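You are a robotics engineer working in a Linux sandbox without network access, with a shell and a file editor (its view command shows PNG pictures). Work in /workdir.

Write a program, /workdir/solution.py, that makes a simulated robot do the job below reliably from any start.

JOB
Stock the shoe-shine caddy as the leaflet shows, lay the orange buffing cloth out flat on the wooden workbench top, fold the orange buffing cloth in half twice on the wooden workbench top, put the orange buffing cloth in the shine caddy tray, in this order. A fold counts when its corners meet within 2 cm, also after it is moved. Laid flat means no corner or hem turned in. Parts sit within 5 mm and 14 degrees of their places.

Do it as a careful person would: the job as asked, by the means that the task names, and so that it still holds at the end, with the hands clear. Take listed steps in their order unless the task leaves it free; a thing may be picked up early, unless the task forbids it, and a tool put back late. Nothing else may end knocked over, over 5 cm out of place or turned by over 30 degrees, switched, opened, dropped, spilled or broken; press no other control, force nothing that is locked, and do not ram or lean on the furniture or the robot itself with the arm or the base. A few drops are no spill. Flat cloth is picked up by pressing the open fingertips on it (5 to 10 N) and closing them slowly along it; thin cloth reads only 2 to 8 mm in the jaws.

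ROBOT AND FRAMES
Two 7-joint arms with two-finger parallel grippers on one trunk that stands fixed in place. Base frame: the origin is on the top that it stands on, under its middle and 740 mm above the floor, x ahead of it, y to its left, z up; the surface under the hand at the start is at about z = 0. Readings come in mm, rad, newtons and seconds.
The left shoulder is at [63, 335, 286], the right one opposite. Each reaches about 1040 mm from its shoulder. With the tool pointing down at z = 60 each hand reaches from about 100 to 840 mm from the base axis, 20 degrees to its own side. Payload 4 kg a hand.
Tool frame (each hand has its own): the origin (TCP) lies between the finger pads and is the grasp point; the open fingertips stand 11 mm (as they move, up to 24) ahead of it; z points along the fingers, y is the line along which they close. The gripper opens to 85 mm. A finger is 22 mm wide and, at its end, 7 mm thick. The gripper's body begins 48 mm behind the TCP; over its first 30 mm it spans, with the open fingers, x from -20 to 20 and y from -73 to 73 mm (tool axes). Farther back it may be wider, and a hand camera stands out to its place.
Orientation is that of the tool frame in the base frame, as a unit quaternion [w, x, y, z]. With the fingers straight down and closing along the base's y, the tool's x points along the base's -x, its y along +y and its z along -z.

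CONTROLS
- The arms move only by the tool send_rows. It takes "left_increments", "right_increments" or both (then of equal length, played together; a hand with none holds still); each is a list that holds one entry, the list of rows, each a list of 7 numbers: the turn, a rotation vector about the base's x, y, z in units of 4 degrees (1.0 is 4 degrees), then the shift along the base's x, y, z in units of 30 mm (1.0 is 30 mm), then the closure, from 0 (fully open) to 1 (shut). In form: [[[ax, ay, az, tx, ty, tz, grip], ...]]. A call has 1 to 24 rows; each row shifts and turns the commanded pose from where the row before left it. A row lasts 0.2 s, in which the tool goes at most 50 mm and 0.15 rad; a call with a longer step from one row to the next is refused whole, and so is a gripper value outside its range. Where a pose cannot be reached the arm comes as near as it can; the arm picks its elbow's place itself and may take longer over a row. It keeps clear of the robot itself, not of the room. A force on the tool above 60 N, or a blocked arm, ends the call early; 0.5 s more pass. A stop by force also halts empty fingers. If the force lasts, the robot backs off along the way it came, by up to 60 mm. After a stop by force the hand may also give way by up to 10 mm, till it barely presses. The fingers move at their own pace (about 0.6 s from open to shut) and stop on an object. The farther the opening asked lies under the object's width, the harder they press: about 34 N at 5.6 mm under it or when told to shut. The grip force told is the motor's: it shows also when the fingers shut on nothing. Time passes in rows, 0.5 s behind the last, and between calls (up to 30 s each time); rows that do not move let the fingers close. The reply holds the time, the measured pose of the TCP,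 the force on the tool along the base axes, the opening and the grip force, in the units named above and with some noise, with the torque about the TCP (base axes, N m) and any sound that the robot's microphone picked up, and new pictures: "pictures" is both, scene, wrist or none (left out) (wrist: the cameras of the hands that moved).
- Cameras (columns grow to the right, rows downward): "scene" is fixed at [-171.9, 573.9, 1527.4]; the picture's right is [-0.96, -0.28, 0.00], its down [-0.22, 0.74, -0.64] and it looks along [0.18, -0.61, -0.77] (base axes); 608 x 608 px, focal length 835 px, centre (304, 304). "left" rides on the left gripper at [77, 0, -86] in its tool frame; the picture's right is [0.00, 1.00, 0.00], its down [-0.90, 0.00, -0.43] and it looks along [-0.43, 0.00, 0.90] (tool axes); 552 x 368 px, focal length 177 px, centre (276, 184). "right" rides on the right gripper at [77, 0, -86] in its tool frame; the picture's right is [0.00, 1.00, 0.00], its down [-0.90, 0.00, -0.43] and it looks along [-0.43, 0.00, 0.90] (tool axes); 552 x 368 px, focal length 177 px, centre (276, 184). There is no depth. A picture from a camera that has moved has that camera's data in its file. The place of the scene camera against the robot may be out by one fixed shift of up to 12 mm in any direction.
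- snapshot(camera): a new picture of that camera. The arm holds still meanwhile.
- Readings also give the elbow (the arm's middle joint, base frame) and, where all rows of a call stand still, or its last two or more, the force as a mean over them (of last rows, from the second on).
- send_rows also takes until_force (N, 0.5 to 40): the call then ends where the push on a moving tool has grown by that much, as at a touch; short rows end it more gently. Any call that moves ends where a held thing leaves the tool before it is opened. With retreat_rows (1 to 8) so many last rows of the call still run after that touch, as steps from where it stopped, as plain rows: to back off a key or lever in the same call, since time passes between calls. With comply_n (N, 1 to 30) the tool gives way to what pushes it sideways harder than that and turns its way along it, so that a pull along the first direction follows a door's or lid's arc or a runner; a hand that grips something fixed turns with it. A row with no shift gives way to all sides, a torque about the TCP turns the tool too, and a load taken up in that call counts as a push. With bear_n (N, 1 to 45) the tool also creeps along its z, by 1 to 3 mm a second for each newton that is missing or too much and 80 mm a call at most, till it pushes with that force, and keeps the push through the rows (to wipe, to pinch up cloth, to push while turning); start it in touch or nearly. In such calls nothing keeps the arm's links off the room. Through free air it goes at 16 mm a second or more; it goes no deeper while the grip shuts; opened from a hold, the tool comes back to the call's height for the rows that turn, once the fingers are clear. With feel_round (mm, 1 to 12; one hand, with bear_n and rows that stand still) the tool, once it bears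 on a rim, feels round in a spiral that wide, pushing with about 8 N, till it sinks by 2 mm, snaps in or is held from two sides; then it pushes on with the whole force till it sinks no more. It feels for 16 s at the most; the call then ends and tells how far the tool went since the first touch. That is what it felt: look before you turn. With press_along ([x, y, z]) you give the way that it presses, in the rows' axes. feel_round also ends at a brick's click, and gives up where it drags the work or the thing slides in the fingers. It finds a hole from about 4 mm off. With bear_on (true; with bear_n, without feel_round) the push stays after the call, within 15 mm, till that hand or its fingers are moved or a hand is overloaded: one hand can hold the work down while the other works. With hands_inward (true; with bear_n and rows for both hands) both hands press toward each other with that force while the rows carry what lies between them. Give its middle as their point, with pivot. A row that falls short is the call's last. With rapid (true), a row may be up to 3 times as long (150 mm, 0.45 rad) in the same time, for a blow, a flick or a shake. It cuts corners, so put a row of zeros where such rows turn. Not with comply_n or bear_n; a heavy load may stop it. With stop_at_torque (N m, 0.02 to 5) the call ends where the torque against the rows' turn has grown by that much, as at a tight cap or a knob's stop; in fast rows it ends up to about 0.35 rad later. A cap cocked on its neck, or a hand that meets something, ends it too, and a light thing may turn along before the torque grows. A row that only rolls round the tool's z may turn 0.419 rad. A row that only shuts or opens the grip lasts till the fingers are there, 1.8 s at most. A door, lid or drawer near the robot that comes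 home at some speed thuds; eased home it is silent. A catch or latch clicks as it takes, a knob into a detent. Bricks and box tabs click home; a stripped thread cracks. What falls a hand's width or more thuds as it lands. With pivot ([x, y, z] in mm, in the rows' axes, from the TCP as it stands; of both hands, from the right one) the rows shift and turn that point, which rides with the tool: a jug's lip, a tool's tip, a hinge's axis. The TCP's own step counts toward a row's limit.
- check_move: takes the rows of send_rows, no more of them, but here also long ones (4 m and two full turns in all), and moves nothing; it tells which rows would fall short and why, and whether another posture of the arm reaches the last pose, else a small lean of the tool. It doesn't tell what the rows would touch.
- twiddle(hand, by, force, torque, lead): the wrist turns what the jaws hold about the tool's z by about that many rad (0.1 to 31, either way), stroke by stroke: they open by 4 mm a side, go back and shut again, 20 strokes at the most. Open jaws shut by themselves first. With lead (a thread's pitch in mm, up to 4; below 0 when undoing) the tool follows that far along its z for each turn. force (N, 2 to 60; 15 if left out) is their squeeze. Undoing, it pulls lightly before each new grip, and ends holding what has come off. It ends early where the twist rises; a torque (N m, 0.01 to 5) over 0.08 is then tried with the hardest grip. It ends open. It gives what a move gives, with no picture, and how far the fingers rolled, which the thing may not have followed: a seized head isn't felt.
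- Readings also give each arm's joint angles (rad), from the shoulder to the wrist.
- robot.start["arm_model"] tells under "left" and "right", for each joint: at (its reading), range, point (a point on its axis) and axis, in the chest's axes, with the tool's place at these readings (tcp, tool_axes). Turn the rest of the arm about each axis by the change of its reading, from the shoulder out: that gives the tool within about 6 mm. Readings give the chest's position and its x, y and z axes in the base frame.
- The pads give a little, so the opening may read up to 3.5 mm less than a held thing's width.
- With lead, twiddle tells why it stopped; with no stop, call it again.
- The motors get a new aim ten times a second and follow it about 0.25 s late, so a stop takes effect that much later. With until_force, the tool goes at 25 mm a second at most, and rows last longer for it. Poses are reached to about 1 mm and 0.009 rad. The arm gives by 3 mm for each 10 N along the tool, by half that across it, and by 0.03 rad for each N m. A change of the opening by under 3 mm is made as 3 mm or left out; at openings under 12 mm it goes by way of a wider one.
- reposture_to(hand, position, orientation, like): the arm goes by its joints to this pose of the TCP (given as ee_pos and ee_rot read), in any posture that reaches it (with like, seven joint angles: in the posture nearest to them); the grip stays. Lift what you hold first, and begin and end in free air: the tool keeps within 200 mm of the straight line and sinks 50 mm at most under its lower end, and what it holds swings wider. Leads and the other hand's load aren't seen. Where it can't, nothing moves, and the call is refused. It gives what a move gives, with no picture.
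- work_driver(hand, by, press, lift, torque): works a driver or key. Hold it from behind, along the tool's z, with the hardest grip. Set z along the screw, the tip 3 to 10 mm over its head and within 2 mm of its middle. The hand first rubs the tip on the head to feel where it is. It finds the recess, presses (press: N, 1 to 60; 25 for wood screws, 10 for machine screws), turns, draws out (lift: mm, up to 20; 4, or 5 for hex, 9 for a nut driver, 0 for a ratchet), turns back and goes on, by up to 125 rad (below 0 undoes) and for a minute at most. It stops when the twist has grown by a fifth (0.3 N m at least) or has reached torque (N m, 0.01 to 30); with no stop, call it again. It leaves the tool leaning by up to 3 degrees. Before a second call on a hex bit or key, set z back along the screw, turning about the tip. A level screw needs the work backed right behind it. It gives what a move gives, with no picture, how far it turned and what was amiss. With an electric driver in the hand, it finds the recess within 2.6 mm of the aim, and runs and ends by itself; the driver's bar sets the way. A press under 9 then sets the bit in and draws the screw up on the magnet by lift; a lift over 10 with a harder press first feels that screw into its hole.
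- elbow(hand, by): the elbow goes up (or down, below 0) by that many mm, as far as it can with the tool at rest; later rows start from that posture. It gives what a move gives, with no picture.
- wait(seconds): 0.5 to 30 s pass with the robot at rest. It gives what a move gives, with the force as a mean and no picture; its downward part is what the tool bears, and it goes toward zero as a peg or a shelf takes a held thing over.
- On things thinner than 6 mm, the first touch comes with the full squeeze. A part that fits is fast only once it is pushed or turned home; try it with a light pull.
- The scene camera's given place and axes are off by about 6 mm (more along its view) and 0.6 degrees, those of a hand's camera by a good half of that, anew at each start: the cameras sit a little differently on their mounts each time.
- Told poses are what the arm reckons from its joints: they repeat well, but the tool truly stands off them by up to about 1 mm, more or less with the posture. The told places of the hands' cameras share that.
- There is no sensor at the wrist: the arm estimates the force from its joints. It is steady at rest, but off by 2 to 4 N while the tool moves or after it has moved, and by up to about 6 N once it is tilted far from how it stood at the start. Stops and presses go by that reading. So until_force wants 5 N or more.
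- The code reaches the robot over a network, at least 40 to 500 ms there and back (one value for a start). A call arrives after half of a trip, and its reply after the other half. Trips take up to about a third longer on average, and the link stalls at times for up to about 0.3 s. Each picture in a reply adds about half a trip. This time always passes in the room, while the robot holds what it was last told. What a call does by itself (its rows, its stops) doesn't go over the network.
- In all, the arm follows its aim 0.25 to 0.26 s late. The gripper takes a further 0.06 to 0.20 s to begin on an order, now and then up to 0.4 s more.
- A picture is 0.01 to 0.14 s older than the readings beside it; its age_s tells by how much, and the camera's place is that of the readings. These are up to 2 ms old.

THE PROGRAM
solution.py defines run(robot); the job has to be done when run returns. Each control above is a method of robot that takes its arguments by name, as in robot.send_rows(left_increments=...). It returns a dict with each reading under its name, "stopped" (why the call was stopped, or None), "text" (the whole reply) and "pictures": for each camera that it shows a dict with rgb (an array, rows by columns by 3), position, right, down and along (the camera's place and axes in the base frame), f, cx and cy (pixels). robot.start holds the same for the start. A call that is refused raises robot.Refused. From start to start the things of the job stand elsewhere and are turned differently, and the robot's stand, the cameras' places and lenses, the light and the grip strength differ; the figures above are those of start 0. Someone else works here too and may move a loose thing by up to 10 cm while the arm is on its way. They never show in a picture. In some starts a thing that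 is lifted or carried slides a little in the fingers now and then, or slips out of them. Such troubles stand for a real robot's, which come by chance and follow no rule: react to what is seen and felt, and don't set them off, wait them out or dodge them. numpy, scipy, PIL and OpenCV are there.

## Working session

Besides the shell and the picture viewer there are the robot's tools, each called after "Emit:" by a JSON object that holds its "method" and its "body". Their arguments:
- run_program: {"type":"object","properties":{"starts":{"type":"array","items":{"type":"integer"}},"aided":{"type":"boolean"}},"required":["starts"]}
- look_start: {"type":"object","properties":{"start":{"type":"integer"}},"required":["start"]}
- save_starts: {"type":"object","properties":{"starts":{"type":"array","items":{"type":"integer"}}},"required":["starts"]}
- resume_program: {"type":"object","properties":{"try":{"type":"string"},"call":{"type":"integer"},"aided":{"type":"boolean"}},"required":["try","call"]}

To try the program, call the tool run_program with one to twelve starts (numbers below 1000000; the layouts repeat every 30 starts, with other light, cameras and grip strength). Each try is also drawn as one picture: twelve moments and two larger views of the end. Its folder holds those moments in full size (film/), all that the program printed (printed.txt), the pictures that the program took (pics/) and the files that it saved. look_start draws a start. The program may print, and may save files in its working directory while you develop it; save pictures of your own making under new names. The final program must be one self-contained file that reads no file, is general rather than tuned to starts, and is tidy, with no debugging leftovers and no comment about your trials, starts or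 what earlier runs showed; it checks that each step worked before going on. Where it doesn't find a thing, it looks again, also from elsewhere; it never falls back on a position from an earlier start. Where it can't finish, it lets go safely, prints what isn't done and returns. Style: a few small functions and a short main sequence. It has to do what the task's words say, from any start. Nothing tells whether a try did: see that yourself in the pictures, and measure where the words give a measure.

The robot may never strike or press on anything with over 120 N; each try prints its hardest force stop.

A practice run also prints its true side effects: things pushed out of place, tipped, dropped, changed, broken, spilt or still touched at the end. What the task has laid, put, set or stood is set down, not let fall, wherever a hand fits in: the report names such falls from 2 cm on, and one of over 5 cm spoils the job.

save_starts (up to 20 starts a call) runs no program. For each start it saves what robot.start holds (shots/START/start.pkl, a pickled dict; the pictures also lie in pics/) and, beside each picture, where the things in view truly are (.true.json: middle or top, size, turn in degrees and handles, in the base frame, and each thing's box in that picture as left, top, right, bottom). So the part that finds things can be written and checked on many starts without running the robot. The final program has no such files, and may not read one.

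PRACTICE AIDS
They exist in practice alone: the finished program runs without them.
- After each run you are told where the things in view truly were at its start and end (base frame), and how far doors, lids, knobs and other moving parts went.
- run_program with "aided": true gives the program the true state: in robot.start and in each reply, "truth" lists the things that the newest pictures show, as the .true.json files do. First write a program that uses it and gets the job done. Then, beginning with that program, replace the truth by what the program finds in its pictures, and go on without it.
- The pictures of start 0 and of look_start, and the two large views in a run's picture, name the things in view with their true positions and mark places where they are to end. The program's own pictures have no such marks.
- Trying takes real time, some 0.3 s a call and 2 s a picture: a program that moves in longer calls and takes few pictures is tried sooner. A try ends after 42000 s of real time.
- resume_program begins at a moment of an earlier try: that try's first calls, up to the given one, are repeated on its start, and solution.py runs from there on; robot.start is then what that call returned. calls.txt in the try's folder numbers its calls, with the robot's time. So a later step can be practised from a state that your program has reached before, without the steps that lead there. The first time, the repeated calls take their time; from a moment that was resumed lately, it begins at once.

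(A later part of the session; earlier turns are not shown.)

```bash
cd /workdir; cat dev/p0_head* dev/p1_view* dev/p2_arm* dev/p6_main*
```

```text
"""Stocks the shoe-shine caddy, then lays the buffing cloth flat, folds it twice and puts it in the tray.

Lengths are in mm and angles in rad, in the robot's base frame unless a name says otherwise.
"""
from contextlib import suppress
from itertools import combinations, permutations, product, takewhile

import cv2
import numpy as np
from scipy import ndimage
from scipy.spatial.transform import Rotation

UP = np.array([0.0, 0.0, 1.0])
EDGE_STRENGTH = 0.5
OPEN = 85.0
UPPER_ARM, FOREARM, HAND = 421.0, 314.0, 310.0


# ---------------------------------------------------------------- geometry and pictures

def unit(v):
    v = np.asarray(v, float)
    return v / np.maximum(np.linalg.norm(v, axis=-1, keepdims=True), 1e-9)


def dot(a, b):
    return (a * b).sum(-1)


def arccos(value):
    return np.arccos(np.clip(value, -1, 1))


def wrapped(angle):
    return (angle + np.pi) % (2 * np.pi) - np.pi


def times(lengths, vectors):
    return np.asarray(lengths, float)[..., None] * vectors


def turn(rotvec):
    shape = np.shape(rotvec)
    return Rotation.from_rotvec(np.reshape(rotvec, (-1, 3))).as_matrix().reshape(shape + (3,))


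def between(a, b):
    """The turn from axes a to axes b, as a rotation vector."""
    return Rotation.from_matrix(b @ a.T).as_rotvec()


def heading(angle):
    return np.stack([np.cos(angle), np.sin(angle), np.zeros(np.shape(angle))], -1)


def bearing(v):
    return np.arctan2(v[..., 1], v[..., 0])


def at_height(point, z):
    return np.array([point[0], point[1], z], float)


class Frame:
    """A place on the bench: an origin and a turn about the vertical."""

    def __init__(self, x, y, yaw):
        self.origin, self.yaw, self.axes = np.array([x, y, 0.0]), yaw, turn(UP * yaw)

    def world(self, local):
        return np.asarray(local, float) @ self.axes.T + self.origin

    def local(self, world):
        return (np.asarray(world, float) - self.origin) @ self.axes


class View:
    """A hand camera's picture. The mount is the camera's shift and turn against its told place."""

    def __init__(self, picture, pos, rot, gap, mount):
        self.picture, self.pos, self.rot, self.gap, self.f = picture, pos, rot, gap, picture['f']
        self.middle = np.array([picture['cx'], picture['cy']]) - 0.5
        self.remount(mount)
        self.tones, self.edges = tones(picture['rgb']), edge_image(picture['rgb'])
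        self.lines = cv2.GaussianBlur(cv2.morphologyEx(self.edges[..., 1], cv2.MORPH_TOPHAT, np.ones((7, 7))), (0, 0), 0.5)
        self.free = np.zeros(self.tones.shape[:2], np.float32)
        self.free[3:int(self.project(pos + rot @ [23, 0, -48])[1]), 3:-3] = 1
        finger = [(x * half, gap / 2 + y, z) for half, ys, z in ((12, (-1, 9), tip_ahead(gap) + 1), (14, (-1, 18), tip_ahead(gap) - 36),
                                                                 (20, (0, 34), -40), (20, (-15, 40), -50)) for x in (-1, 1) for y in ys]
        for side, piece in product((-1, 1), (finger[:12], finger[8:])):
            corners = self.project(pos + np.multiply(piece, [1, side, 1]) @ rot.T)
            cv2.fillConvexPoly(self.free, cv2.convexHull(corners.round().astype(np.int32)), 0)

    def remount(self, mount):
        told = np.array([self.picture[name] for name in ('right', 'down', 'along')], float)
        self.axes, self.eye = turn(mount[3:]) @ told, self.picture['position'] + mount[:3] @ told

    def project(self, points):
        d = (np.asarray(points, float) - self.eye) @ self.axes.T
        return self.middle + self.f * d[..., :2] / np.maximum(d[..., 2:], 1.0)

    def at(self, image, points):
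        return sample(image, self.project(points))

    def sees(self, points):
        return self.at(self.free, points) > 0.9

    def drawn(self, edges, shown=True):
        """The pixels of edge points and of their neighbours along the edge, and which of them can be seen."""
        return self.project(np.stack([edges[:, 0], edges[:, 0] + edges[:, 1]], 1)), self.sees(edges[:, 0]) & shown


def sample(image, pixels):
    """The image's values at the pixels (any array of column, row pairs); zero outside it."""
    flat = np.asarray(pixels, np.float32).reshape(-1, 2)
    padded = np.resize(flat, (len(flat) // 1024 + 1, 1024, 2))
    values = cv2.remap(image, padded, None, cv2.INTER_LINEAR)
    return values.reshape(-1, *image.shape[2:])[:len(flat)].reshape(pixels.shape[:-1] + image.shape[2:])


def line(a, b, count):
    """Points along a straight edge, each with its direction."""
    a, b = np.array(a, float), np.array(b, float)
    share = (np.arange(count)[:, None] + 0.5) / count
    return np.stack([a + share * (b - a), np.tile(unit(b - a), (count, 1))], 1)


def circle(centre, radius, count):
    """Points round a level circle, each with its direction."""
    angle = np.arange(count) * 2 * np.pi / count
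    out = np.stack([np.cos(angle), np.sin(angle), 0 * angle], 1)
    return np.stack([centre + radius * out, np.cross(UP, out)], 1)


def placed(edges, axes, origin):
    moved = edges @ axes.T
    moved[:, 0] += origin
    return moved


def nearest_edges(image, pixels, normals, reach):
    """How far along each normal the clearest edge lies (in a grey image: the clearest line), and how strong it is."""
    steps = np.arange(-reach - 1, reach + 1.01, 0.5)
    along = normals[:, ::-1] * [1, -1]
    lines = pixels[:, None] + steps[:, None] * normals[:, None]
    profile = sum(sample(image, lines + side * along[:, None]) for side in (-1, 0, 1)) / 3
    slope = profile[:, 1:-1] if image.ndim == 2 else np.linalg.norm(profile[:, 2:] - profile[:, :-2], axis=-1)
    peak = (slope[:, 1:-1] >= slope[:, :-2]) & (slope[:, 1:-1] >= slope[:, 2:])
    merit = slope[:, 1:-1] * peak * np.exp(-0.7 * (steps[2:-2] / reach) ** 2)
    rows, best = np.arange(len(pixels)), merit.argmax(1) + 1
    before, top, after = slope[rows, best - 1], slope[rows, best], slope[rows, best + 1]
    shift = np.clip(0.25 * (before - after) / np.minimum(before - 2 * top + after, -1e-6), -0.5, 0.5)
    return steps[best + 1] + shift, top * (merit.max(1) > 0)


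def fit_edges(outline, guess, spread, images, reaches):
    """Moves a model till its outline lies on the edges in the images.

    outline(x) gives the model as drawn in each image. Returns x and the share of the outline that is borne out.
    """
    guess, spread = np.array(guess, float), np.array(spread, float)
    x = guess.copy()
    for reach in reaches:
        drawn = outline(x)
        normals = [unit(ends[:, 1] - ends[:, 0])[:, ::-1] * [1, -1] for ends, _ in drawn]
        found = [nearest_edges(image, ends[:, 0], normal, reach)
                 for image, (ends, _), normal in zip(images, drawn, normals)]
        offset, strength = np.concatenate(found, axis=1)
        seen, normals = np.concatenate([seen for _, seen in drawn]), np.concatenate(normals)

        def across(state):
            return (np.concatenate([ends[:, 0] for ends, _ in outline(state)]) * normals).sum(1)

        now = across(x)
        slopes = np.stack([(across(x + 0.01 * step) - now) / 0.01 for step in np.diag(spread)], 1)
        trust, step = seen * np.clip(strength / EDGE_STRENGTH, 0, 1) ** 2, np.zeros(len(x))
        for _ in range(5):
            weight = trust / (1 + ((offset - slopes @ step) / (0.25 * reach)) ** 2)
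            step = np.linalg.solve(slopes.T @ (slopes * weight[:, None]) + 4 * np.eye(len(x)),
                                   slopes.T @ (weight * offset) - 4 * (x - guess) / spread)
        x = x + step * spread
    agreed = trust * np.exp(-(offset - slopes @ step) ** 2)
    return x, agreed.sum() / max(seen.sum(), 1)


def edge_image(rgb):
    """A smoothed picture in which edges in the shade count nearly as much as those in the light."""
    return cv2.GaussianBlur(np.sqrt(rgb.astype(np.float32) + 10), (0, 0), 0.6)



def tones(rgb):
    """How red, how yellow, how light and how rosy each pixel is."""
    red, green, blue = cv2.split(np.log(cv2.GaussianBlur(rgb.astype(np.float32), (0, 0), 0.6) + 6))
    return np.dstack([red - green, green - blue, red, red - 1.6 * green + 0.6 * blue])


# ---------------------------------------------------------------- arms

HOVER = 310.0
RESTS = {'left': (60, 15, 430, 0.6), 'right': (290, -480, 390, 2.5)}
LEANS = np.r_[[0 * UP], 0.22 * heading(np.arange(6) * np.pi / 3), 0.46 * heading((np.arange(8) + 0.5) * np.pi / 4)]


class Unfinished(Exception):
    """A step of the job could not be done."""


def require(done, otherwise):
    if not done:
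        raise Unfinished(otherwise)


def pointing(yaw, pitch=0.0):
    """Tool axes with the fingers down and the camera behind them as seen along yaw.

    A pitch above zero swings the fingers away from the camera's side.
    """
    return turn(times(yaw, UP)) @ turn(times(pitch, [0, -1, 0])) @ np.diag([-1.0, 1.0, -1.0])


def tip_ahead(gap):
    """How far the fingertips stand ahead of the TCP."""
    return 24 - 13 * (gap / OPEN) ** 2.4


def hand_balls(gap):
    """Balls (x, y, z, radius in the tool frame) that fill the hand."""
    finger = [(x, 3.5, z, 3.7) for x in (-7.5, 7.5) for z in (-3.7, -15)]
    finger += [(0, 7, -33, 12), (0, 13, -50, 15), (0, 11, -73, 20)]
    fingers = [(x, side * (gap / 2 + y), tip_ahead(gap) + z, r) for x, y, z, r in finger for side in (-1, 1)]
    fingers += [(0, side * y, z, 9) for y, z in ((55 + 0.08 * gap, -63 - 0.28 * gap), (41 + 0.28 * gap, -45 - 0.22 * gap)) for side in (-1, 1)]
    body = [(0, 0, -88, 40), (0, 0, -130, 43), (0, 0, -190, 48), (0, 0, -250, 48), (0, 0, -HAND, 56), (50, 0, -105, 18),
            (86, 0, -102, 26), (52, 26, -165, 27), (52, -26, -165, 27), (-48, 0, -118, 20)]
    return np.array(fingers + body, float)


class Hand:
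    """One arm, with its latest readings. Methods that take a pose also take arrays of poses."""

    def __init__(self, robot, side):
        self.robot, self.side, self.model, self.walls = robot, side, robot.start['arm_model'][side], [SLAB]
        self.shoulder = robot.start['chest position'] + at_height(self.model['point'][0], 0)
        self.mount, self.rest = np.zeros(6), (np.array(RESTS[side][:3], float), pointing(RESTS[side][3]))
        self.read(robot.start)
        self.opening = OPEN

    def read(self, reply):
        self.pos = np.array(reply[self.side + '_ee_pos'], float)
        self.rot = Rotation.from_quat(np.roll(reply[self.side + '_ee_rot'], -1)).as_matrix()
        self.gap, self.force = reply[self.side + '_finger_gap'], np.array(reply[self.side + '_contact_force'], float)
        self.joints, self.time = reply[self.side + '_joint angles'], reply['time_s']

    def raise_elbow(self):
        """Brings an elbow that has strayed to the side back to the top."""
        if abs(self.joints[2]) > 0.22:
            with suppress(self.robot.Refused):
                self.read(self.robot.elbow(hand=self.side, by=60))

    def look(self):
        return View(self.robot.snapshot(camera=self.side)['pictures'][self.side], self.pos, self.rot, self.gap, self.mount)

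    def posture(self, pos, rot):
        """The elbow, the joint angles and the room left to the arm's limits, with the elbow at its highest."""
        out = pos - HAND * rot[..., 2] - self.shoulder
        span, azimuth = np.linalg.norm(out, axis=-1), bearing(out)
        shoulder = arccos(out[..., 2] / span) - arccos((UPPER_ARM ** 2 + span ** 2 - FOREARM ** 2) / (2 * UPPER_ARM * span))
        upper = times(np.sin(shoulder), heading(azimuth)) + times(np.cos(shoulder), UP)
        fore, across = unit(out - UPPER_ARM * upper), heading(azimuth + np.pi / 2)
        hinge = np.cross(fore, rot[..., 2])
        swivel = np.arctan2(dot(hinge, np.cross(across, fore)), dot(hinge, across))
        bend, twist = arccos(dot(fore, rot[..., 2])), np.arctan2(dot(hinge, rot[..., 0]), -dot(hinge, rot[..., 1]))
        inward, sideways = bend * np.cos(swivel), bend * np.sin(swivel)
        sideways = np.sign(sideways) * np.maximum(abs(sideways) - 0.3, 0)  # the elbow takes up a small sideways bend
        flip = np.where(-inward > abs(sideways), -1, 1)
        roll = np.arctan2(flip * sideways, flip * inward)
        twist = wrapped(twist + swivel - roll)
        angles = np.min([2.04 - bend, 3.05 - abs(twist), shoulder + 0.45], axis=0)
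        joints = [azimuth, shoulder, 0 * span, arccos(dot(upper, fore)), roll, flip * bend, twist]
        return self.shoulder + UPPER_ARM * upper, np.stack(joints, -1), np.min([span - 243, 730 - span, 150 * angles], axis=0)

    def elbows(self, path):
        """Where the elbow drifts while the tool follows a path, the joints turning as little as they can."""
        joints, model, elbows = np.array(self.joints, float), self.model, []
        for goal, aim in path + path[-1:]:
            origin, rot, points, axes = self.robot.start['chest position'], np.eye(3), [], []
            for axis, point, angle in zip(model['axis'], model['point'], joints - model['at']):
                points, axes = points + [origin + rot @ point], axes + [rot @ axis]
                rot = turn(angle * axes[-1]) @ rot
                origin = points[-1] - rot @ point
            pos, rot = origin + rot @ model['tcp'], rot @ np.transpose(model['tool_axes'])
            slopes = np.c_[np.cross(axes, pos - points), np.multiply(axes, 300)]
            joints += slopes @ np.linalg.solve(slopes.T @ slopes + 100 * np.eye(6), np.r_[goal - pos, 300 * between(rot, aim)])
            joints = np.clip(joints, *np.transpose(model['range']))
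            elbows.append(points[3])
        return np.array(elbows)

    def balls(self, pos, rot, gap):
        """The centres and the radii of balls that fill the hand and the arm."""
        hand, elbow, wrist = hand_balls(gap), self.posture(pos, rot)[0], pos - HAND * rot[..., 2]
        arm = [wrist + k / 4 * (elbow - wrist) for k in (1, 2, 3, 4)] + [elbow + k / 5 * (self.shoulder - elbow) for k in (1, 2, 3)]
        centres = hand[:, :3] @ np.swapaxes(rot, -1, -2) + pos[..., None, :]
        return np.concatenate([centres, np.stack(arm, -2)], -2), np.r_[hand[:, 3], 56, 56, 56, 70, 56, 56, 56]

    def room(self, pos, rot, gap, solids):
        """The least room that a pose leaves, to the arm's limits or to the solids."""
        return np.minimum(self.posture(pos, rot)[2], clearance(*self.balls(pos, rot, gap), solids))

    def eased(self, point, rot, solids, ahead=0.0, gap=OPEN):
        """The pose that puts the place so far ahead of the TCP on the point, leant to gain room; and that room."""
        rots = turn(LEANS) @ rot[..., None, :, :]
        room = self.room(point[..., None, :] - ahead * rots[..., 2], rots, gap, solids)
        best = (np.minimum(room, 25) - 20 * np.linalg.norm(LEANS, axis=1)).argmax(-1)[..., None]
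        rot = np.take_along_axis(rots, best[..., None, None], -3)[..., 0, :, :]
        return point - ahead * rot[..., 2], rot, np.take_along_axis(room, best, -1)[..., 0]

    def rests(self):
        return np.linalg.norm(self.pos - self.rest[0]) < 20

    def at_rest(self):
        return Solid(self.rest[0] + 180 * UP, [85, 0, 205])

    def way(self, start, goal, shares):
        """Poses on the straight way; the turn about the vertical goes the way round that the wrist can follow."""
        ends = []
        for pos, rot in (start, goal):
            lean = unit(np.cross(-UP, rot[:, 2])) * arccos(-rot[2, 2])
            about = np.pi + self.posture(pos, rot)[1][[0, 6]].sum()
            ends.append(np.r_[pos, lean, about + wrapped(bearing(-turn(-lean) @ rot[:, 0]) - about)])
        states = ends[0] + np.outer(shares, ends[1] - ends[0])
        return list(zip(states[:, :3], turn(states[:, 3:6]) @ pointing(states[:, 6])))


def rows_for(paths, openings):
    return {hand.side + '_increments': [[
        [*np.degrees(between(a[1], b[1])) / 4, *(b[0] - a[0]) / 30, float(np.clip(1 - opening / OPEN, 0, 1))]
        for a, b, opening in zip([(hand.pos, hand.rot)] + path, path, openings[hand])]] for hand, path in paths.items()}


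def send(paths, openings, **options):
    """Plays one pose and one opening a row. Returns False if the hands did not get to the end."""
    hands = list(paths)
    for first in range(0, len(paths[hands[0]]), 24):
        part, opening = ({hand: rows[hand][first:first + 24] for hand in hands} for rows in (paths, openings))
        reply = hands[0].robot.send_rows(**rows_for(part, opening), **options)
        for hand in hands:
            hand.read(reply)
            hand.opening = opening[hand][-1]
        if reply['stopped'] or any(np.linalg.norm(hand.pos - part[hand][-1][0]) > 12
                                   or np.linalg.norm(between(hand.rot, part[hand][-1][1])) > 0.09 for hand in hands):
            return False
    return True


def paths_through(goals, step, angle):
    paths = {hand: [(hand.pos, hand.rot)] for hand in goals[0]}
    for goal in goals:
        rows = 1
        for hand, path in paths.items():
            fine = hand.way(path[-1], goal[hand], np.linspace(0, 1, 11))
            rows = max(rows, np.linalg.norm(fine[-1][0] - fine[0][0]) / step,
                       10 * max(np.linalg.norm(between(a[1], b[1])) for a, b in zip(fine, fine[1:])) / angle)
        for hand, path in paths.items():
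            path += hand.way(path[-1], goal[hand], np.linspace(0, 1, int(np.ceil(rows)) + 1)[1:])
    return {hand: path[1:] for hand, path in paths.items()}


def move(*goals, step=42, angle=0.125, **options):
    """Takes the hands through the goals, each a dict of hand to pose. Returns whether they got there."""
    paths = paths_through(goals, step, angle)
    return send(paths, {hand: [hand.opening] * len(path) for hand, path in paths.items()}, **options)


def can_move(*goals):
    """Whether the arms can follow the goals, with their elbows clear of the walls."""
    for hand, path in paths_through(goals, 20, 0.07).items():
        room = clearance(hand.elbows(path)[:, None], 80, hand.walls)
        if room.min() < min(room[0] - 3, 0):
            return False
    paths = paths_through(goals, 1000, 1.5)
    robot = next(iter(paths)).robot
    try:
        reply = robot.check_move(**rows_for(paths, {hand: [hand.opening] * len(path) for hand, path in paths.items()}))
    except robot.Refused:
        return False
    return 'would fall short' not in reply['text']


def grip(hands, opening, rows=1, **options):
    """Brings the fingers to an opening."""
    return send({hand: [(hand.pos, hand.rot)] * rows for hand in hands},
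                {hand: np.linspace(hand.opening, opening, rows + 1)[1:] for hand in hands}, **options)


def shift(hands, by, **options):
    return move({hand: (hand.pos + by, hand.rot) for hand in hands}, **options)


def rise(hands, solids):
    low = [hand for hand in hands if hand.pos[2] < HOVER - 10]
    return not low or move({hand: hand.eased(at_height(hand.pos, HOVER), hand.rot, solids, gap=hand.opening)[:2] for hand in low})


def swing(hand, pos, rot):
    """Goes to a pose high over the bench and takes up the posture with the elbow at its highest."""
    like = hand.posture(pos, rot)[1] * np.where(np.arange(7) % 2, 1, hand.model['axis'][0][2])
    try:
        hand.read(hand.robot.reposture_to(hand=hand.side, position=pos.tolist(), like=like.tolist(),
                                          orientation=np.roll(Rotation.from_matrix(rot).as_quat(), 1).tolist()))
    except hand.robot.Refused:
        return can_move({hand: (pos, rot)}) and move({hand: (pos, rot)})
    return np.linalg.norm(hand.pos - pos) < 6


def stand_by(hand):
    """Takes a hand out of the way, to its own side."""
    return hand.rests() or swing(hand, *hand.rest)


def take_places(hands, poses):
    """Swings the hands to their poses or out of the way; if they cannot pass each other, by way of their rests.

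    With a wall at its back, the left arm has no room to swing round the right one.
    """
    def go(hand):
        return swing(hand, *poses[hand]) if hand in poses else stand_by(hand)

    (left, right), order = hands, sorted(hands[::-1], key=lambda hand: hand in poses)
    if clearance(left.shoulder[None], 250, left.walls) < 0 and (left in poses or not left.rests()) and stand_by(right):
        order = hands
    if all(map(go, order)):
        return True
    for hand in hands + hands:
        stand_by(hand)
    return all(map(go, order))


def poses_along(hand, poses):
    """The places and the axes of the tool at short steps along a way."""
    steps = [step for a, b in zip(poses, poses[1:]) for step in hand.way(a, b, np.linspace(0, 1, 13))]
    return tuple(np.array(values) for values in zip(*steps))


def travel(hand, pose, solids, high=False):
    """Takes a hand to a pose, over whatever stands between. By the high way the arm also takes up its best posture."""
    for up in () if high else (0, 60, 130):
        way = [(at_height(pos, max(hand.pos[2], pose[0][2]) + up), rot) for pos, rot in ((hand.pos, hand.rot), pose)]
        goals = [{hand: step} for step in way + [pose]]
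        if hand.room(*poses_along(hand, way), hand.opening, solids).min() > 12 and can_move(*goals):
            return move(*goals)
    over = [hand.eased(at_height(pos, max(pos[2], HOVER)), rot, solids)[:2] for pos, rot in ((hand.pos, hand.rot), pose)]
    return move({hand: over[0]}) and swing(hand, *over[1]) and move({hand: pose})


def look_from(hand, point, yaw, solids, high=False):
    """Takes a picture from the point, or from as much higher as it takes to have room."""
    hand.opening = OPEN
    for up in (0, 40, 80, 140, 220):
        pos, rot, room = hand.eased(point + UP * up, pointing(yaw), solids)
        if room > 4 and travel(hand, (pos, rot), solids, high):
            break
    return hand.look()


class Solid:
    """A box, or a cylinder about its own z whose half sizes are (radius, 0, half its length)."""

    def __init__(self, centre, half, axes=np.eye(3)):
        self.centre, self.half, self.axes = np.array(centre, float), np.array(half, float), axes

    def distance(self, points):
        x, y, z = np.abs(np.tensordot(self.axes, points - self.centre, (0, -1)))
        x, y = (np.hypot(x, y), 0 * y - 1e3) if self.half[1] == 0 else (x, y)
        x, y, z = x - self.half[0], y - self.half[1], z - self.half[2]
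        outside = np.sqrt(np.maximum(x, 0) ** 2 + np.maximum(y, 0) ** 2 + np.maximum(z, 0) ** 2)
        return outside + np.minimum(np.maximum(np.maximum(x, y), z), 0)


SLAB = Solid([0, 0, -500], [3000, 3000, 500])


def clearance(centres, radii, solids):
    return np.min([(solid.distance(centres) - radii).min(-1) for solid in solids], axis=0)


def apart(a, b):
    """The room between two arms, each given by its balls."""
    (centres_a, radii_a), (centres_b, radii_b) = ((centres[..., radii > 10, :], radii[radii > 10]) for centres, radii in (a, b))
    distance = np.linalg.norm(centres_a[..., None, :] - centres_b[..., None, :, :], axis=-1)
    return (distance - radii_a[:, None] - radii_b).min((-1, -2))


def robot_solids(hands):
    """The mast between the arms, and the arms' pedestals."""
    mast = [Solid([0, 0, 48], [50, 0, 48]), Solid([-18, 0, 106], [88, 30, 16]),
            Solid([-106, 0, 500], [20, 0, 410], turn([0, -0.265, 0]))]
    return mast + [Solid(at_height(hand.shoulder, 170), [48, 0, 170]) for hand in hands]


# ---------------------------------------------------------------- the job

def let_go(hands, bench):
    """Sets down cloth that is still in hand, and lifts the hands clear."""
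    for hand in hands:
        if holds_cloth(hand) and hand.pos[2] > 120:
            down = pointing(bearing(hand.shoulder - bench.middle))
            travel(hand, hand.eased(at_height(bench.middle, 50), down, bench.solids)[:2], bench.solids, high=True)
        if hand.opening < 16:
            slip_out(hand, bench.solids)
    rise(hands, bench.solids)


def put_cloth_away(hands, bench):
    """Lays the cloth flat, folds it twice and stows it; after a step that fails, it begins again."""
    measure_brink(hands, bench)
    for _ in range(8):
        try:
            sheet = flatten(hands, bench, find_cloth(hands, bench, bench.middle + 220 * bench.brink.axes[:, 0]))
            strip, hems = fold_once(hands, bench, sheet)
            packet, tips = fold_again(hands, bench, strip, hems)
            return stow(hands, bench, packet, tips)
        except (Unfinished, hands[1].robot.Refused) as trouble:
            let_go(hands, bench)
            require(hands[1].time < PATIENCE, f'{trouble}, and it is not folded and in the tray')
            print(f'Beginning again, since {trouble}.')
    raise Unfinished('the cloth is not folded and in the tray')


def run(robot):
    hands = [Hand(robot, side) for side in ('left', 'right')]
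    try:
        bench = survey(hands)
        stock_caddy(hands[1], bench)
        place = bench.leaflet
        try:
            slide_leaflet(hands, bench, Frame(*bench.frame.world([170, 345, 0])[:2], bench.frame.yaw), 50)
            put_cloth_away(hands, bench)
        finally:
            slide_leaflet(hands, bench, place, 20)
        print('The caddy is stocked, and the folded cloth lies in its tray.')
    except (Unfinished, robot.Refused) as trouble:
        print(f'Not done: {trouble}.')
```

```bash
cd /workdir; sed -n 140,480p dev/p5_cloth.py
```

```text
    raise Unfinished('the cloth is not to be seen')


def measure_brink(hands, bench):
    """Gives the left hand a resting place well away from the brink, and measures the bench's edge there from close by."""
    left, brink = hands[0], bench.brink
    rests = [(at_height(left.shoulder + 320 * heading(angle), 430), pointing(angle + 2.17)) for angle in np.radians([-90, -60, -30])]
    left.rest = max(rests, key=lambda rest: 20 * min(left.room(*rest, OPEN, bench.solids), 10) + min(
        np.linalg.norm((rest[0] - place)[:2]) for place in (brink.origin, bench.middle)))
    view, edge = look_down(hands, bench, brink.world([-40, 0, 0]), 420), line([0, -80, 0], [0, 80, 0], 40)
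    (by,), _ = fit_edges(lambda x: [view.drawn(placed(edge, brink.axes, brink.world([x[0], 0, 0])))], [0], [20], [view.edges], (9, 4, 2))
    note('brink', bench.caddy.local(brink.world([by, 0, 0])), _)
    bench.brink = Frame(*brink.world([by, 0, 0])[:2], brink.yaw)


# ---------------------------------------------------------------- carrying the cloth

class Pinch:
    """A place to pinch: the point where the ridge comes to stand, its bearing and the opening to start from.

    Slant is the angle between the ridge and the cloth's trail when it is laid; leeway lists other turns that will do.
    With a sweep, one finger stays put and the other comes to it in that direction.
    """

    def __init__(self, point, ridge, gap, slant=np.pi / 2, leeway=(), sweep=0 * UP, level=0):
        self.point, self.ridge, self.gap = at_height(point, level + 1), ridge, gap
        self.slant, self.turns, self.sweep = slant, np.r_[0, leeway], sweep

    def moved(self, old, new):
        """The same pinch once the cloth has gone from one frame to another."""
        return Pinch(new.world(old.local(self.point)), self.ridge + new.yaw - old.yaw, self.gap, self.slant, self.turns[1:])


class Carry:
    """A way to move the cloth: each hand's poses, from over its pinch, through the pinch, along its track."""

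    def __init__(self, merit, *holds):
        self.merit, self.gap = merit, holds[0][1].gap
        self.poses = {hand: (pos, rot) for hand, _, pos, rot in holds}
        self.still = {hand: np.sign(rot[1, :, 1] @ pinch.sweep) for hand, pinch, _, rot in holds}
        self.lane, self.size, self.taut, self.pressed = None, None, False, False

    def at(self, k, up=0.0):
        return {hand: (pos[k] + UP * up, rot[k]) for hand, (pos, rot) in self.poses.items()}

    def rest(self, first):
        return [self.at(k) for k in range(first, len(next(iter(self.poses.values()))[0]))]

    def span(self, k):
        (a, _), (b, _) = self.poses.values()
        return np.linalg.norm(a[k] - b[k])

    def widen(self, by, first):
        (a, _), (b, _) = self.poses.values()
        step = unit((a - b)[first:] * [1, 1, 0]) * by / 2
        a[first:] += step
        b[first:] -= step


def pinch_poses(hand, pinch, solids):
    """The poses in which the fingertips can stand on the cloth: their yaws, places, axes and merits."""
    turns, halves, pitches = np.array(list(product(pinch.turns, (0, np.pi), np.linspace(-0.6, 0.6, 7)))).T
    yaws = pinch.ridge + turns + halves
    rot = pointing(yaws, pitches)
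    pos = pinch.point - pinch.gap / 2 * pinch.sweep - tip_ahead(pinch.gap) * rot[..., 2] + times(11 * abs(np.sin(pitches)) + 1, UP)
    room = np.min([hand.room(pos + UP * up, rot, pinch.gap, solids) for up in (0, 80)], axis=0)
    merit = np.minimum(room, 25) - 50 * abs(pitches) - 25 * abs(turns)
    return [values[room > 6] for values in (yaws, pos, rot, merit)]


def holds_for(hand, pinch, track, solids, other=None):
    """A hand's best ways to pinch and then to follow a track (points, and the cloth's turns and leans there).

    On a track with leans the hand moves as one with the cloth. On others it leans to gain room, also from the other
    hand, whose pinch and track are then given.
    """
    firm = len(track) > 2
    points, others = (np.r_[[at_height(job[0].point, HOVER)], job[1][0]] for job in ((pinch, track), other or (pinch, track)))
    yaws, pos, rot, merit = pinch_poses(hand, pinch, solids + [hand_over(other[0].point)] if other and not firm else solids)
    if not len(yaws):
        return pos, rot, merit
    wanted = pointing(yaws[:, None] + np.r_[0, track[1]])
    _, rots, room = hand.eased(points, wanted, solids + [hand_over(others[:, None, None])] if other else solids, tip_ahead(0), 20)
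    if firm:
        rots[:, 1:] = wanted[:, 1:] = turn(track[2]) @ turn(times(track[1], UP)) @ rot[:, None]
        room = hand.room(points - tip_ahead(0) * rots[..., 2], rots, 20, solids)
    leaning, room = arccos(dot(rots[..., 2], wanted[..., 2])), room.min(1)
    pos, rot = np.insert(points - tip_ahead(0) * rots[..., 2], 1, pos, axis=1), np.insert(rots, 1, rot, axis=1)
    swivel, twist = abs(np.diff(hand.posture(pos, rot)[1][..., [4, 6]], axis=1)).T
    merit = merit + np.minimum(room, 25) - 20 * (leaning.mean(1) + leaning[:, -1]) - 6 * firm * swivel.sum(0)
    merit = np.where((room > 5) & (twist.max(0) < np.pi), merit, -np.inf)
    best = [k for k in np.argsort(-merit) if merit[k] > -np.inf and (firm or merit[k] == merit[yaws == yaws[k]].max())]
    return pos[best], rot[best], merit[best]


def hand_over(point):
    return Solid(point + UP * 230, [60, 0, 170])


def carries_for(hands, pinches, tracks, solids):
    """The ways in which one hand for each pinch can take it along its track."""
    jobs, found, gap = list(zip(pinches, tracks)), [], pinches[0].gap
    if len(jobs) == 1:
        return [Carry(merit, (hand, pinches[0], pos, rot)) for hand in hands for pos, rot, merit in zip(
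            *holds_for(hand, *jobs[0], solids + [other.at_rest() for other in hands if other is not hand]))]
    for first, second in (hands, hands[::-1]):
        if unit(first.shoulder - second.shoulder) @ unit(tracks[0][0][-1] - tracks[1][0][-1]) < -0.3:
            continue
        a = holds_for(first, *jobs[0], solids, jobs[1])
        b = holds_for(second, *jobs[1], solids, jobs[0]) if len(a[2]) else a
        if len(b[2]):
            room = apart(first.balls(a[0][:, None], a[1][:, None], gap), second.balls(b[0], b[1], gap)).min(-1)
            merit = a[2][:, None] + b[2] + 0.6 * np.minimum(room, 70)
            i, j = np.unravel_index(np.where(room > 15, merit, -np.inf).argmax(), merit.shape)
            if room[i, j] > 15:
                found.append(Carry(merit[i, j], (first, pinches[0], a[0][i], a[1][i]), (second, pinches[1], b[0][j], b[1][j])))
    return found


def touches_for(hands, pinches, solids):
    return carries_for(hands, pinches, [(pinch.point[None] + 60 * UP, [0]) for pinch in pinches], solids)


def lanes_on(bench, ahead, turns, shifts=(0, -50, 50)):
    """Places to lay cloth, as (merit, frame): it is drawn in along the frame's x and its held edge ends at the origin."""
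    return [(-abs(by) / 5, Frame(*(bench.middle + ahead * heading(yaw) + by * bench.frame.axes[:, 1])[:2], yaw))
            for yaw in bench.frame.yaw + np.radians(turns) for by in shifts]


def trailing(hang, drop, roll=0.0):
    """The way that lays hanging cloth out flat, as rows of place along the lane, height and roll of the hands.

    The hem touches down at a glancing angle. Rolling the fingers back keeps the lower layers from landing short.
    """
    return np.array([[-hang - 90, hang + 14, roll], [-0.95 * hang - 15, 0.92 * hang - 6, roll], [-0.5 * hang - 15, 0.45 * hang, roll],
                     [-25, 28, roll], [0, drop, roll]])


def tracks_to(lane, pinches, laying):
    """How the pinches, the left one first, lift the cloth and lay it in the lane; and how far it swings."""
    leans = times(np.r_[0, 0, laying[0, 2] / 2, laying[:, 2]], lane.axes[:, 1])
    laying, left, right = lane.world(laying[:, [0, 2, 1]] * [1, 0, 1]), pinches[0].point, pinches[-1].point
    middle, over, high = at_height((left + right) / 2, 0), at_height(laying[0], 0), UP * (laying[0, 2] + 10)
    centres = np.r_[[middle + 40 * UP, middle + high, (middle + over) / 2 + high], laying]
    shares, tracks = np.interp(np.arange(len(centres)), [1, 3], [0, 1]), []
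    swung = wrapped(lane.yaw + np.pi / 2 - bearing(left - right)) if len(pinches) == 2 else 0
    for side, pinch in zip((1, -1), pinches):
        turned = swung + wrapped(lane.yaw + np.pi + side * pinch.slant - pinch.ridge - swung)
        across = np.linalg.norm(left - right) * heading(lane.yaw + np.pi / 2 + (shares - 1) * swung)
        tracks.append((centres + side * across / 2, shares * turned, leans)[:2 + leans.any()])
    return tracks, swung


def carries_to(lanes, hands, pinches, laying, bench):
    """The ways to lay the cloth in these lanes. Of two pinches, the first ends on the left."""
    found = []
    for merit, lane in lanes if all(bench.brink.local(pinch.point)[0] < -30 for pinch in pinches) else []:
        tracks, swung = tracks_to(lane, pinches, laying)
        for carry in carries_for(hands, pinches, tracks, bench.solids) if abs(swung) < (1.2 if laying[0, 2] else 2.2) else []:
            carry.merit, carry.lane = carry.merit + merit - 8 * abs(tracks[0][1][-1]), lane
            found.append(carry)
    return found


def get_ready(hands, carries):
    """Takes the hands over the pinches of the best carry that the arms can follow, and returns it."""
    for carry in sorted(carries, key=lambda carry: -carry.merit)[:8]:
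        if take_places(hands, carry.at(0)) and can_move(*carry.rest(1)):
            return carry
    return None


def holds_cloth(hand):
    return hand.opening == 0 and 0.6 < hand.gap < 25


def press_on(carry, force=8):
    """Sets the fingertips on the cloth. Returns whether they got there."""
    for hand in carry.poses:
        hand.opening = carry.gap
    return move(carry.at(1, up=80), carry.at(1, up=25), carry.at(1, up=10), carry.at(1, up=4)) and grip(list(carry.poses), carry.gap, rows=4, bear_n=force)


def stroke(carry, opening, force, roll=0 * UP):
    """Opens or shuts fingers that press on the cloth. The hand may roll meanwhile about the fingertip that stays put."""
    paths, gaps = {}, {}
    for hand, still in carry.still.items():
        gaps[hand] = np.linspace(hand.opening, opening, int(abs(opening - hand.opening) / 6) + 2)[1:]
        aside = times(still * (hand.opening - gaps[hand]) / 2, hand.rot[:, 1])
        ahead = times(np.maximum(tip_ahead(hand.opening) - tip_ahead(gaps[hand]), 0), hand.rot[:, 2])
        pivot = hand.pos + hand.rot @ [0, -still * hand.opening / 2, tip_ahead(hand.opening)]
        rolls = turn(times(np.linspace(0, 1, len(aside) + 1)[1:], roll))
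        paths[hand] = [(pivot + by @ (pos - pivot), by @ hand.rot) for pos, by in zip(hand.pos + aside + ahead, rolls)]
    return send(paths, gaps, bear_n=force)


def lift_off(hands):
    """Lifts fingertips that have stroked the cloth apart. They come back a little, since stretched cloth clings to them."""
    shift(hands, 7 * UP, step=4)
    middle, opening, shares = np.mean([hand.pos for hand in hands], axis=0), hands[0].opening, np.linspace(0.2, 1, 5)
    gaps = np.maximum(opening - 22 * shares, min(opening, 34))
    send({hand: [(hand.pos + UP * (5 * share + tip_ahead(gap) - tip_ahead(opening)) + 14 * share * (not opening) * unit(middle - hand.pos),
                  hand.rot) for share, gap in zip(shares, gaps)] for hand in hands}, {hand: gaps for hand in hands})
    shift(hands, 24 * UP, step=8)


def pinch_up(carry):
    """Presses the open fingertips on the cloth, shuts them and lifts a little."""
    if press_on(carry):
        stroke(carry, 0, 8)
        shift(carry.poses, UP * 15, step=10)


def tauten(carry):
    """Draws the hands apart till the cloth between them is straight, and widens the rest of the carry to match."""
    a, b = carry.poses
    way, before, slack = unit((a.pos - b.pos) * [1, 1, 0]), a.force - b.force, 300 - carry.span(5)
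    move({a: (a.pos + way * slack / 2, a.rot), b: (b.pos - way * slack / 2, b.rot)}, step=2.5, until_force=7)
    pull = max(0.0, (before - a.force + b.force) @ way / 2)
    carry.widen((a.pos - b.pos) @ way - carry.span(5) - 0.6 * pull, 5)


def lay_down(carry):
    """Pinches the cloth, lifts it, lets it come to rest, lays it and lets go. Returns whether it stayed in hand."""
    hands = list(carry.poses)
    pinch_up(carry)
    note('carry', carry)
    if carry.taut:
        carry.widen(min(230 - carry.span(5), 0), 3)
    done = all(holds_cloth(hand) for hand in hands) and move(*carry.rest(2)[:4], step=28)
    for hand in hands * done:
        hand.raise_elbow()
    if done and carry.taut:
        tauten(carry)
    done = done and move(*[carry.at(5)] * 6)
    note('hang', carry)
    done = done and move(*carry.rest(6), step=16)
    if not done and any(holds_cloth(hand) and hand.pos[2] > 70 for hand in hands):
        move(*carry.rest(2)[-2:], step=24)
    note('laid', carry)
    if done and carry.pressed and move(carry.at(-1, up=-6)) and grip(hands, 0, rows=4, bear_n=6) and stroke(carry, carry.gap + 8, 6):
        lift_off(hands)
    else:
        grip(hands, 36, 3)
        shift(hands, UP * 36, step=12)
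    note('open', carry)
    return done


# ---------------------------------------------------------------- spreading, folding and putting away

def corner_pinches(sheet, pair, flip, deeper):
    """Pinches on two tips of the outline, first the one that is to end on the left."""
    a, b = (Pinch(sheet.ring[k] + (28 + deeper) * heading(inward), inward, 48 + 1.5 * deeper, np.pi / 4 + flip * np.pi / 2, (-0.5, 0.5))
            for k, inward, _ in pair)
    return (b, a) if (np.cross(a.point - b.point, heading(a.ridge) + heading(b.ridge))[2] > 0) == flip else (a, b)


def spreads(hands, bench, sheet, held, deeper, flip=False):
    """The ways to hang the cloth up by two likely corners, other than those last held, and lay it out, perhaps flipped.

    If the best two are out of reach, places are preferred that bring them within it.
    """
    def worth(pair):
        again = sum(np.linalg.norm((sheet.ring[tip[0]] - point)[:2]) < 60 for tip in pair for point in held)
        return 100 * (hem_odds(sheet.ring, *pair) - 0.3 * again ** 2)

    found, wanted = [], None
    for pair in sorted(combinations(tips_of(sheet.ring), 2), key=worth, reverse=True)[:4]:
        if worth(pair) < -170 or found and worth(pair) + 150 < max(carry.merit for carry in found):
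            break
        (left, right), lanes = corner_pinches(sheet, pair, flip, deeper), lanes_on(bench, 130, (90, -90))
        if wanted and not flip:
            now = Frame(*(left.point + right.point)[:2] / 2, bearing(left.point - right.point) - np.pi / 2)
            lanes += [(merit + 60, lane) for merit, lane in lanes + lanes_on(bench, 130, (60, -60, 120, -120), (0, -70))
                      if touches_for(hands, [pinch.moved(now, lane) for pinch in wanted], bench.solids)]
        for carry in carries_to(lanes, hands, [left, right], trailing(280, 22 if flip else 14), bench):
            carry.merit, carry.taut, carry.pressed = carry.merit + worth(pair), True, not flip
            found.append(carry)
        wanted = wanted or not found and (left, right)
    return found


def drags(hands, bench, sheet, held, top_only):
    """The ways to lift a heap by a likely corner, best the one that trailed farthest, and to trail it out.

    A narrow pinch well within the edges takes only the top one of several layers.
    """
    def worth(tip):
        return 100 * tip[2] + min((np.linalg.norm(sheet.ring[tip[0]] - point) for point in held), default=0) / 2

    (depth, gap), found = (42, 36) if top_only else (29, 48), []
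    path = np.array([[-380, 390, 0], [-330, 350, 0], [-200, 200, 0], [-30, 30, 0], [0, 14, 0]])
    for tip in sorted(tips_of(sheet.ring), key=worth, reverse=True)[:4]:
        point = sheet.ring[tip[0]] + depth * heading(tip[1])
        pinch = Pinch(point, tip[1], gap, 0, (-0.8, 0.8), level=18 * in_caddy(bench.caddy, point))
        for carry in carries_to(lanes_on(bench, 160, (90, -90)), hands, [pinch], path, bench):
            carry.merit, carry.pressed = carry.merit + worth(tip), True
            found.append(carry)
    return found


def wipe(hands, bench, start, end, buckle=0):
    """Pins the cloth with one fingertip and wipes it out flat with the other, which glides just over it.

    To buckle the cloth, that fingertip then draws it back by so much and lays it out again.
    """
    gap, out = np.linalg.norm(end - start), unit(end - start)
    carry = get_ready(hands, touches_for(hands, [Pinch(start, bearing(out) + np.pi / 2, gap, sweep=-out)], bench.solids))
    if carry:
        (hand, (pos, rot)), = carry.poses.items()
        carry.gap, roll = 14 if buckle else 0, (0.11 if buckle else 0.05) * np.cross(out, UP)
        pin = pos[1] - out * gap / 2 + tip_ahead(gap) * rot[1, :, 2]
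        rot[1] = turn(roll) @ rot[1]
        pos[1] = pin + out * carry.gap / 2 - tip_ahead(carry.gap) * rot[1, :, 2]
        note('wipe', end, -out, hand, 0)
        if press_on(carry, 6) and stroke(carry, gap, 6, -roll * bool(buckle)) and buckle:
            grip([hand], gap, rows=3, bear_n=8)
            stroke(carry, gap - buckle, 8)
            stroke(carry, gap + 2, 6)
        lift_off([hand])
        note('wipe', end, -out, hand, 2)
    rise(hands, bench.solids)


def wipe_corner(hands, bench, sheet, k):
    corner, flap = sheet.corners[k], np.clip(sheet.blunt[k], 24, 34)
    edge = sheet.ring[np.linalg.norm(sheet.ring - corner, axis=1).argmin()]
    inward = unit(sheet.middle - corner)
    inward = unit(edge - corner) if (edge - corner) @ inward > 10 else inward
    wipe(hands, bench, edge + (flap + 24) * inward, edge - min(flap, 58 - flap) * inward)


def uncurl(hands, bench, sheet, k):
    """Bends a corner the other way that springs back into a curl whenever it is wiped flat."""
    corner, depth = sheet.corners[k], np.clip(sheet.blunt[k] + 44, 54, 90)
    inward = unit(unit(sheet.corners[[k - 1, k - 3]] - corner).sum(0))
    wipe(hands, bench, corner + depth * inward, corner + 9 * inward, buckle=11 + depth / 5)


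def tip_height(hands, bench, sheet, k):
```

```bash
cd /workdir; cat dev/x_try.py dev/x_try_crease.py dev/mkr.sh dev/mkf.sh; head -c 1500 dev/x_emb.py; ls dev; ls
```

```text
def trial(spy, hands, bench):
    bench.frame = bench.caddy; bench.find_brink(-207); measure_brink(hands, bench); LIMIT[0] = spy.t + 1300
    sheet = find_cloth(hands, bench, bench.middle); note('flat', sheet, 'F')
    sheet = smooth(hands, bench, sheet, true_cloth()[1][[0, 3]])
    sheet = flatten(hands, bench, sheet)
    stow(hands, bench, *fold_again(hands, bench, *fold_once(hands, bench, sheet)))
def setup(spy, hands, bench):
    bench.frame = bench.caddy; bench.find_brink(-207); h = hands[1]
    h.look(); sheet = find_cloth(hands, bench, at_height(true_cloth()[1].mean(0), 0)); note('flat', sheet, 'F')
    k = np.linalg.norm(sheet.corners - true_cloth()[1][1], axis=1).argmin(); corner = sheet.corners[k]; edge = sheet.ring[np.linalg.norm(sheet.ring - corner, axis=1).argmin()]; out = unit(unit(corner - sheet.corners[k - 1]) + unit(corner - sheet.corners[k - 3]))
    j = np.linalg.norm(true_cloth()[1] - corner, axis=1).argmin(); F = Frame(*edge[:2], bearing(out))
    cs = touches_for(hands, [Pinch(edge - 55 * out, bearing(out) + np.pi / 2, 80, sweep=-out)], bench.solids); log([(round(c.merit), [(g.side, r1(p[1][1][2, 0])) for g, p in c.poses.items()]) for c in cs], r0(edge))
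    c = get_ready(hands, cs); h, = c.poses
    R = c.poses[h][1][1].copy(); still = c.still[h]; n = CTX.setdefault('n', [0]); log('blunt', r1(sheet.blunt[k])); F = Frame(*corner[:2], bearing(out))
    def see(tag):
        v = h.look(); n[0] += 1; log(n[0], tag, round(spy.t), 'tip', r1(F.local(true_cloth()[1][j])), 'hand', r1(F.local(h.pos + tip_ahead(h.gap) * h.rot[:, 2])), h.gap, r0(h.force), 'roll', round(float(h.rot[2, 1] * (h.rot[:, 1] @ out)), 3))
        cv2.imwrite(f'see_{n[0]:02d}.png', v.picture['rgb'][:, :, ::-1])
    def down(inner, gap, roll, force, y=0):
        rot = turn(roll * np.cross(out, UP)) @ R; c.gap = gap
        c.poses[h][0][1] = F.world([gap / 2 - inner, y, 2 + 11 * abs(R[2, 0])]) - tip_ahead(gap) * rot[:, 2]; c.poses[h][1][1] = rot
        press_on(c, force)
    def view(tag):
        h.opening = OPEN; move({h: (F.world([-25, 0, 62]), R)}, step=15); grip([h], OPEN, 2); see(tag)
    return h, c, F, R, see, down, view
def trial(spy, hands, bench):
    for outer, inner, by in ((10, 89, 28), (10, 60, 22), (8, 56, 22)):
        rise(hands, bench.solids); h, c, F, R, see, down, view = setup(spy, hands, bench)
        down(inner, 14, .06, 6); stroke(c, inner - outer, 6); move({h: (h.pos + tip_ahead(h.opening) * (h.rot - R)[:, 2], R)}, angle=.015, bear_n=8); see('on')
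        stroke(c, inner - outer - by, 8); see('ridge'); stroke(c, inner - outer + 2, 6); see('opened'); lift_off([h]); view(f'after {outer, inner, by}')
    rise(hands, bench.solids); setup(spy, hands, bench)
cd /workdir/dev; ./mk.sh p0_head p1_view p2_arm p3_find p4_stock p4b_leaflet p5_cloth x_spy x_note x_emb x_try
#!/bin/bash
# the clean build
cd /workdir/dev; cat p0_head.py p1_view.py p2_arm.py p3_find.py p4_stock.py p4b_leaflet.py p5_cloth.py p6_main.py | grep -vE "^\s*note\(" | python3 -c "
import re,sys; sys.stdout.write(re.sub(r'\n{4,}', '\n\n\n', sys.stdin.read()))" > ../solution.py; python3 -m py_compile ../solution.py; wc -l ../solution.py; date

def resumed(robot):
    import zlib, base64
    d = pickle.loads(zlib.decompress(base64.b64decode(b'eJzt23+w5fdd1/H9lYQ4sWM7WuKkYGWUicXUSJEpmMm9NnVu6JoMBCzDj7bZzd7kLiTZNNmYRBIbCvk5i1PpaQVkSgDLKP6Y2I7aMq13BVtRpETtoJUfVtpiKR2I9Uconbbevefeze73vfvO/YQNr+zex+OP3HvP93zP+Z7XfX5v8k/u3/O2f7pzx7r7Zpce2XPXoUMHZkdefOudt9x2z8vfcMOh25dffsudNx8+uO/22/fdMzty0RtuX77h0K13HL79zhsOz946O3Le+jNnRy649cD8KW+d7d3xwOyqnftnD82um126d+fePQ/MVs47ct6Bw/fctnzslF03fs3skYfnR3cf2XnF7Nprr33NF9es/2PvjsOz/Y9c9cceW1q48vJffe+Vv//xH1vccffu98/WHj5y3g37Dhy4Z7ay68j5d9yw7+Z9t6+93soL1l7xlU+/4sqL6utd9SXrn/Cl+xdnD649a+XilUs2HnrP/UdPeOjiy179LZ/7059dXX/oobVPd8uhO289PFvZs3LBsU+1cuHmZzp/7YdLHrnq8h2D1j/F7sOHbquvec3X7b7m8l0Prn+e/X/xxIXuPdVCr3r8ogtG3x0AAAAAADiH7TxT0h+EPxRnrBfOlHQSrfQ4FOkkWulxKNJJtNLjUKSTaKXHoUgn0UqPQ5FOopUehyKdRCs9DkU6iVZ6HIp0Eq30OBTpJFrpcSjSSbTS41Ckk2ilx6FIJ9FKj0ORTqKVHocinUQrPQ5FOolWehyKdBKt9DgU6SRa6XEo0km00uNQpJNopcehSCfRSo9DkU6ilR6HIp1EKz0ORTqJVnocinQSrfQ4FOkkWulxKNJJtNLjUKSTaKXHoUgn0UqPQ5FOopUehyKdRCs9DkU6iVZ6HIp0Eq30OBTpJFrpcSjSSbTS41Ckk2ilx6FIJ9FKj0ORTqKVHocinUQrPQ5FOolWehyKdBKt9DgU6SRa6XEo0km00uNQpJNopcehSCfRSo9DkU6ilR6HIp1EKz0ORTqJVnocinQSrfQ4FOkkWulxKNJJtNLjUKSTaKXHoUgn0UqPQ5FOopUehyKdRCs9DkU6iVZ6HIp0Eq30OBTpJFrpcSjSSbTS41Ckk2ilx6FIJ9FKj0ORTqKVHocinUQrPQ5FOolWehyKdBKt9DgU6SRa6XEo0km00uNQpJNopcehSCfRSo9DkU6ilR6HIp1EKz0ORTqJVnocinQSrfQ4FOkkWulxKNJJtNLjUKSTaKXHoUgn0UqPQ5FOopUehyKdRCs9DkU6iVZ6HIp0Eq30OBTpJFrpcSjSSbTS41Ckk2ilx6FIJ9FKj0ORTqKVHocinUQrPQ5FOolWehyKdBKt9DgU6SRa6XEo0km00uNQpJNopcehSCfRSo9DkU6ilR6a41.py
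a42.py
a57.py
a58.py
a59.py
a60.py
a61.py
a62.py
a63.py
a64.py
a_corner.py
a_peek.py
a_tips.py
a_tips2.py
a_tips3.py
base.py
chain.py
chain2.py
clean060.py
e1.py
e2.py
e3.py
e4.py
e5.py
e6.py
e7.py
e70.py
e8.py
e9.py
ed.py
emb.py
ex.sh
folds.py
free.py
fs.py
grid.py
kin.py
last.sh
lib.py
lint.py
maps.py
mk.sh
mka.sh
mkc.sh
mkf.sh
mkr.sh
mks.sh
mock.py
mont.py
montage.py
mounts.pkl
old058
old060
old_p1.py
old_p2k.py
old_p5.py
old_p5b.py
old_p5c.py
old_p5d.py
old_p5e.py
old_p5f.py
old_p5g.py
old_p5h.py
old_p5i.py
old_p5j.py
old_p5k.py
old_try49.py
old_try53.py
p0_head.py
p1_view.py
p2_arm.py
p3_find.py
p4_stock.py
p4b_leaflet.py
p5_cloth.py
p6_main.py
pics.py
rect.py
res.sh
rr.py
s1.py
sees.py
seq.py
seq2.py
show.sh
summ.py
t_all.py
t_cal.py
t_close.py
t_col.py
t_el.py
t_f.py
t_find.py
t_fold.py
t_held.py
t_held2.py
t_held3.py
t_held4.py
t_ik.py
t_lane.py
t_leaf.py
t_m.py
t_m2.py
t_map.py
t_mask.py
t_mast.py
t_mock.py
t_pick.py
t_plan.py
t_plan2.py
t_post.py
t_prof.py
t_rec.py
t_res.py
t_res2.py
t_st.py
t_stock.py
t_why.py
tops.py
tp.py
ug.py
un.py
us.py
uz.py
v42.py
x_all.py
x_cloth.py
x_emb.py
x_flat.py
x_fold.py
x_leaf.py
x_note.py
x_pin.py
x_res.py
x_run.py
x_s0.py
x_spy.py
x_stock.py
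x_truth.py
x_try.py
x_try_crease.py
__pycache__
dev
pics
runs
shots
solution.py
start0
view
```

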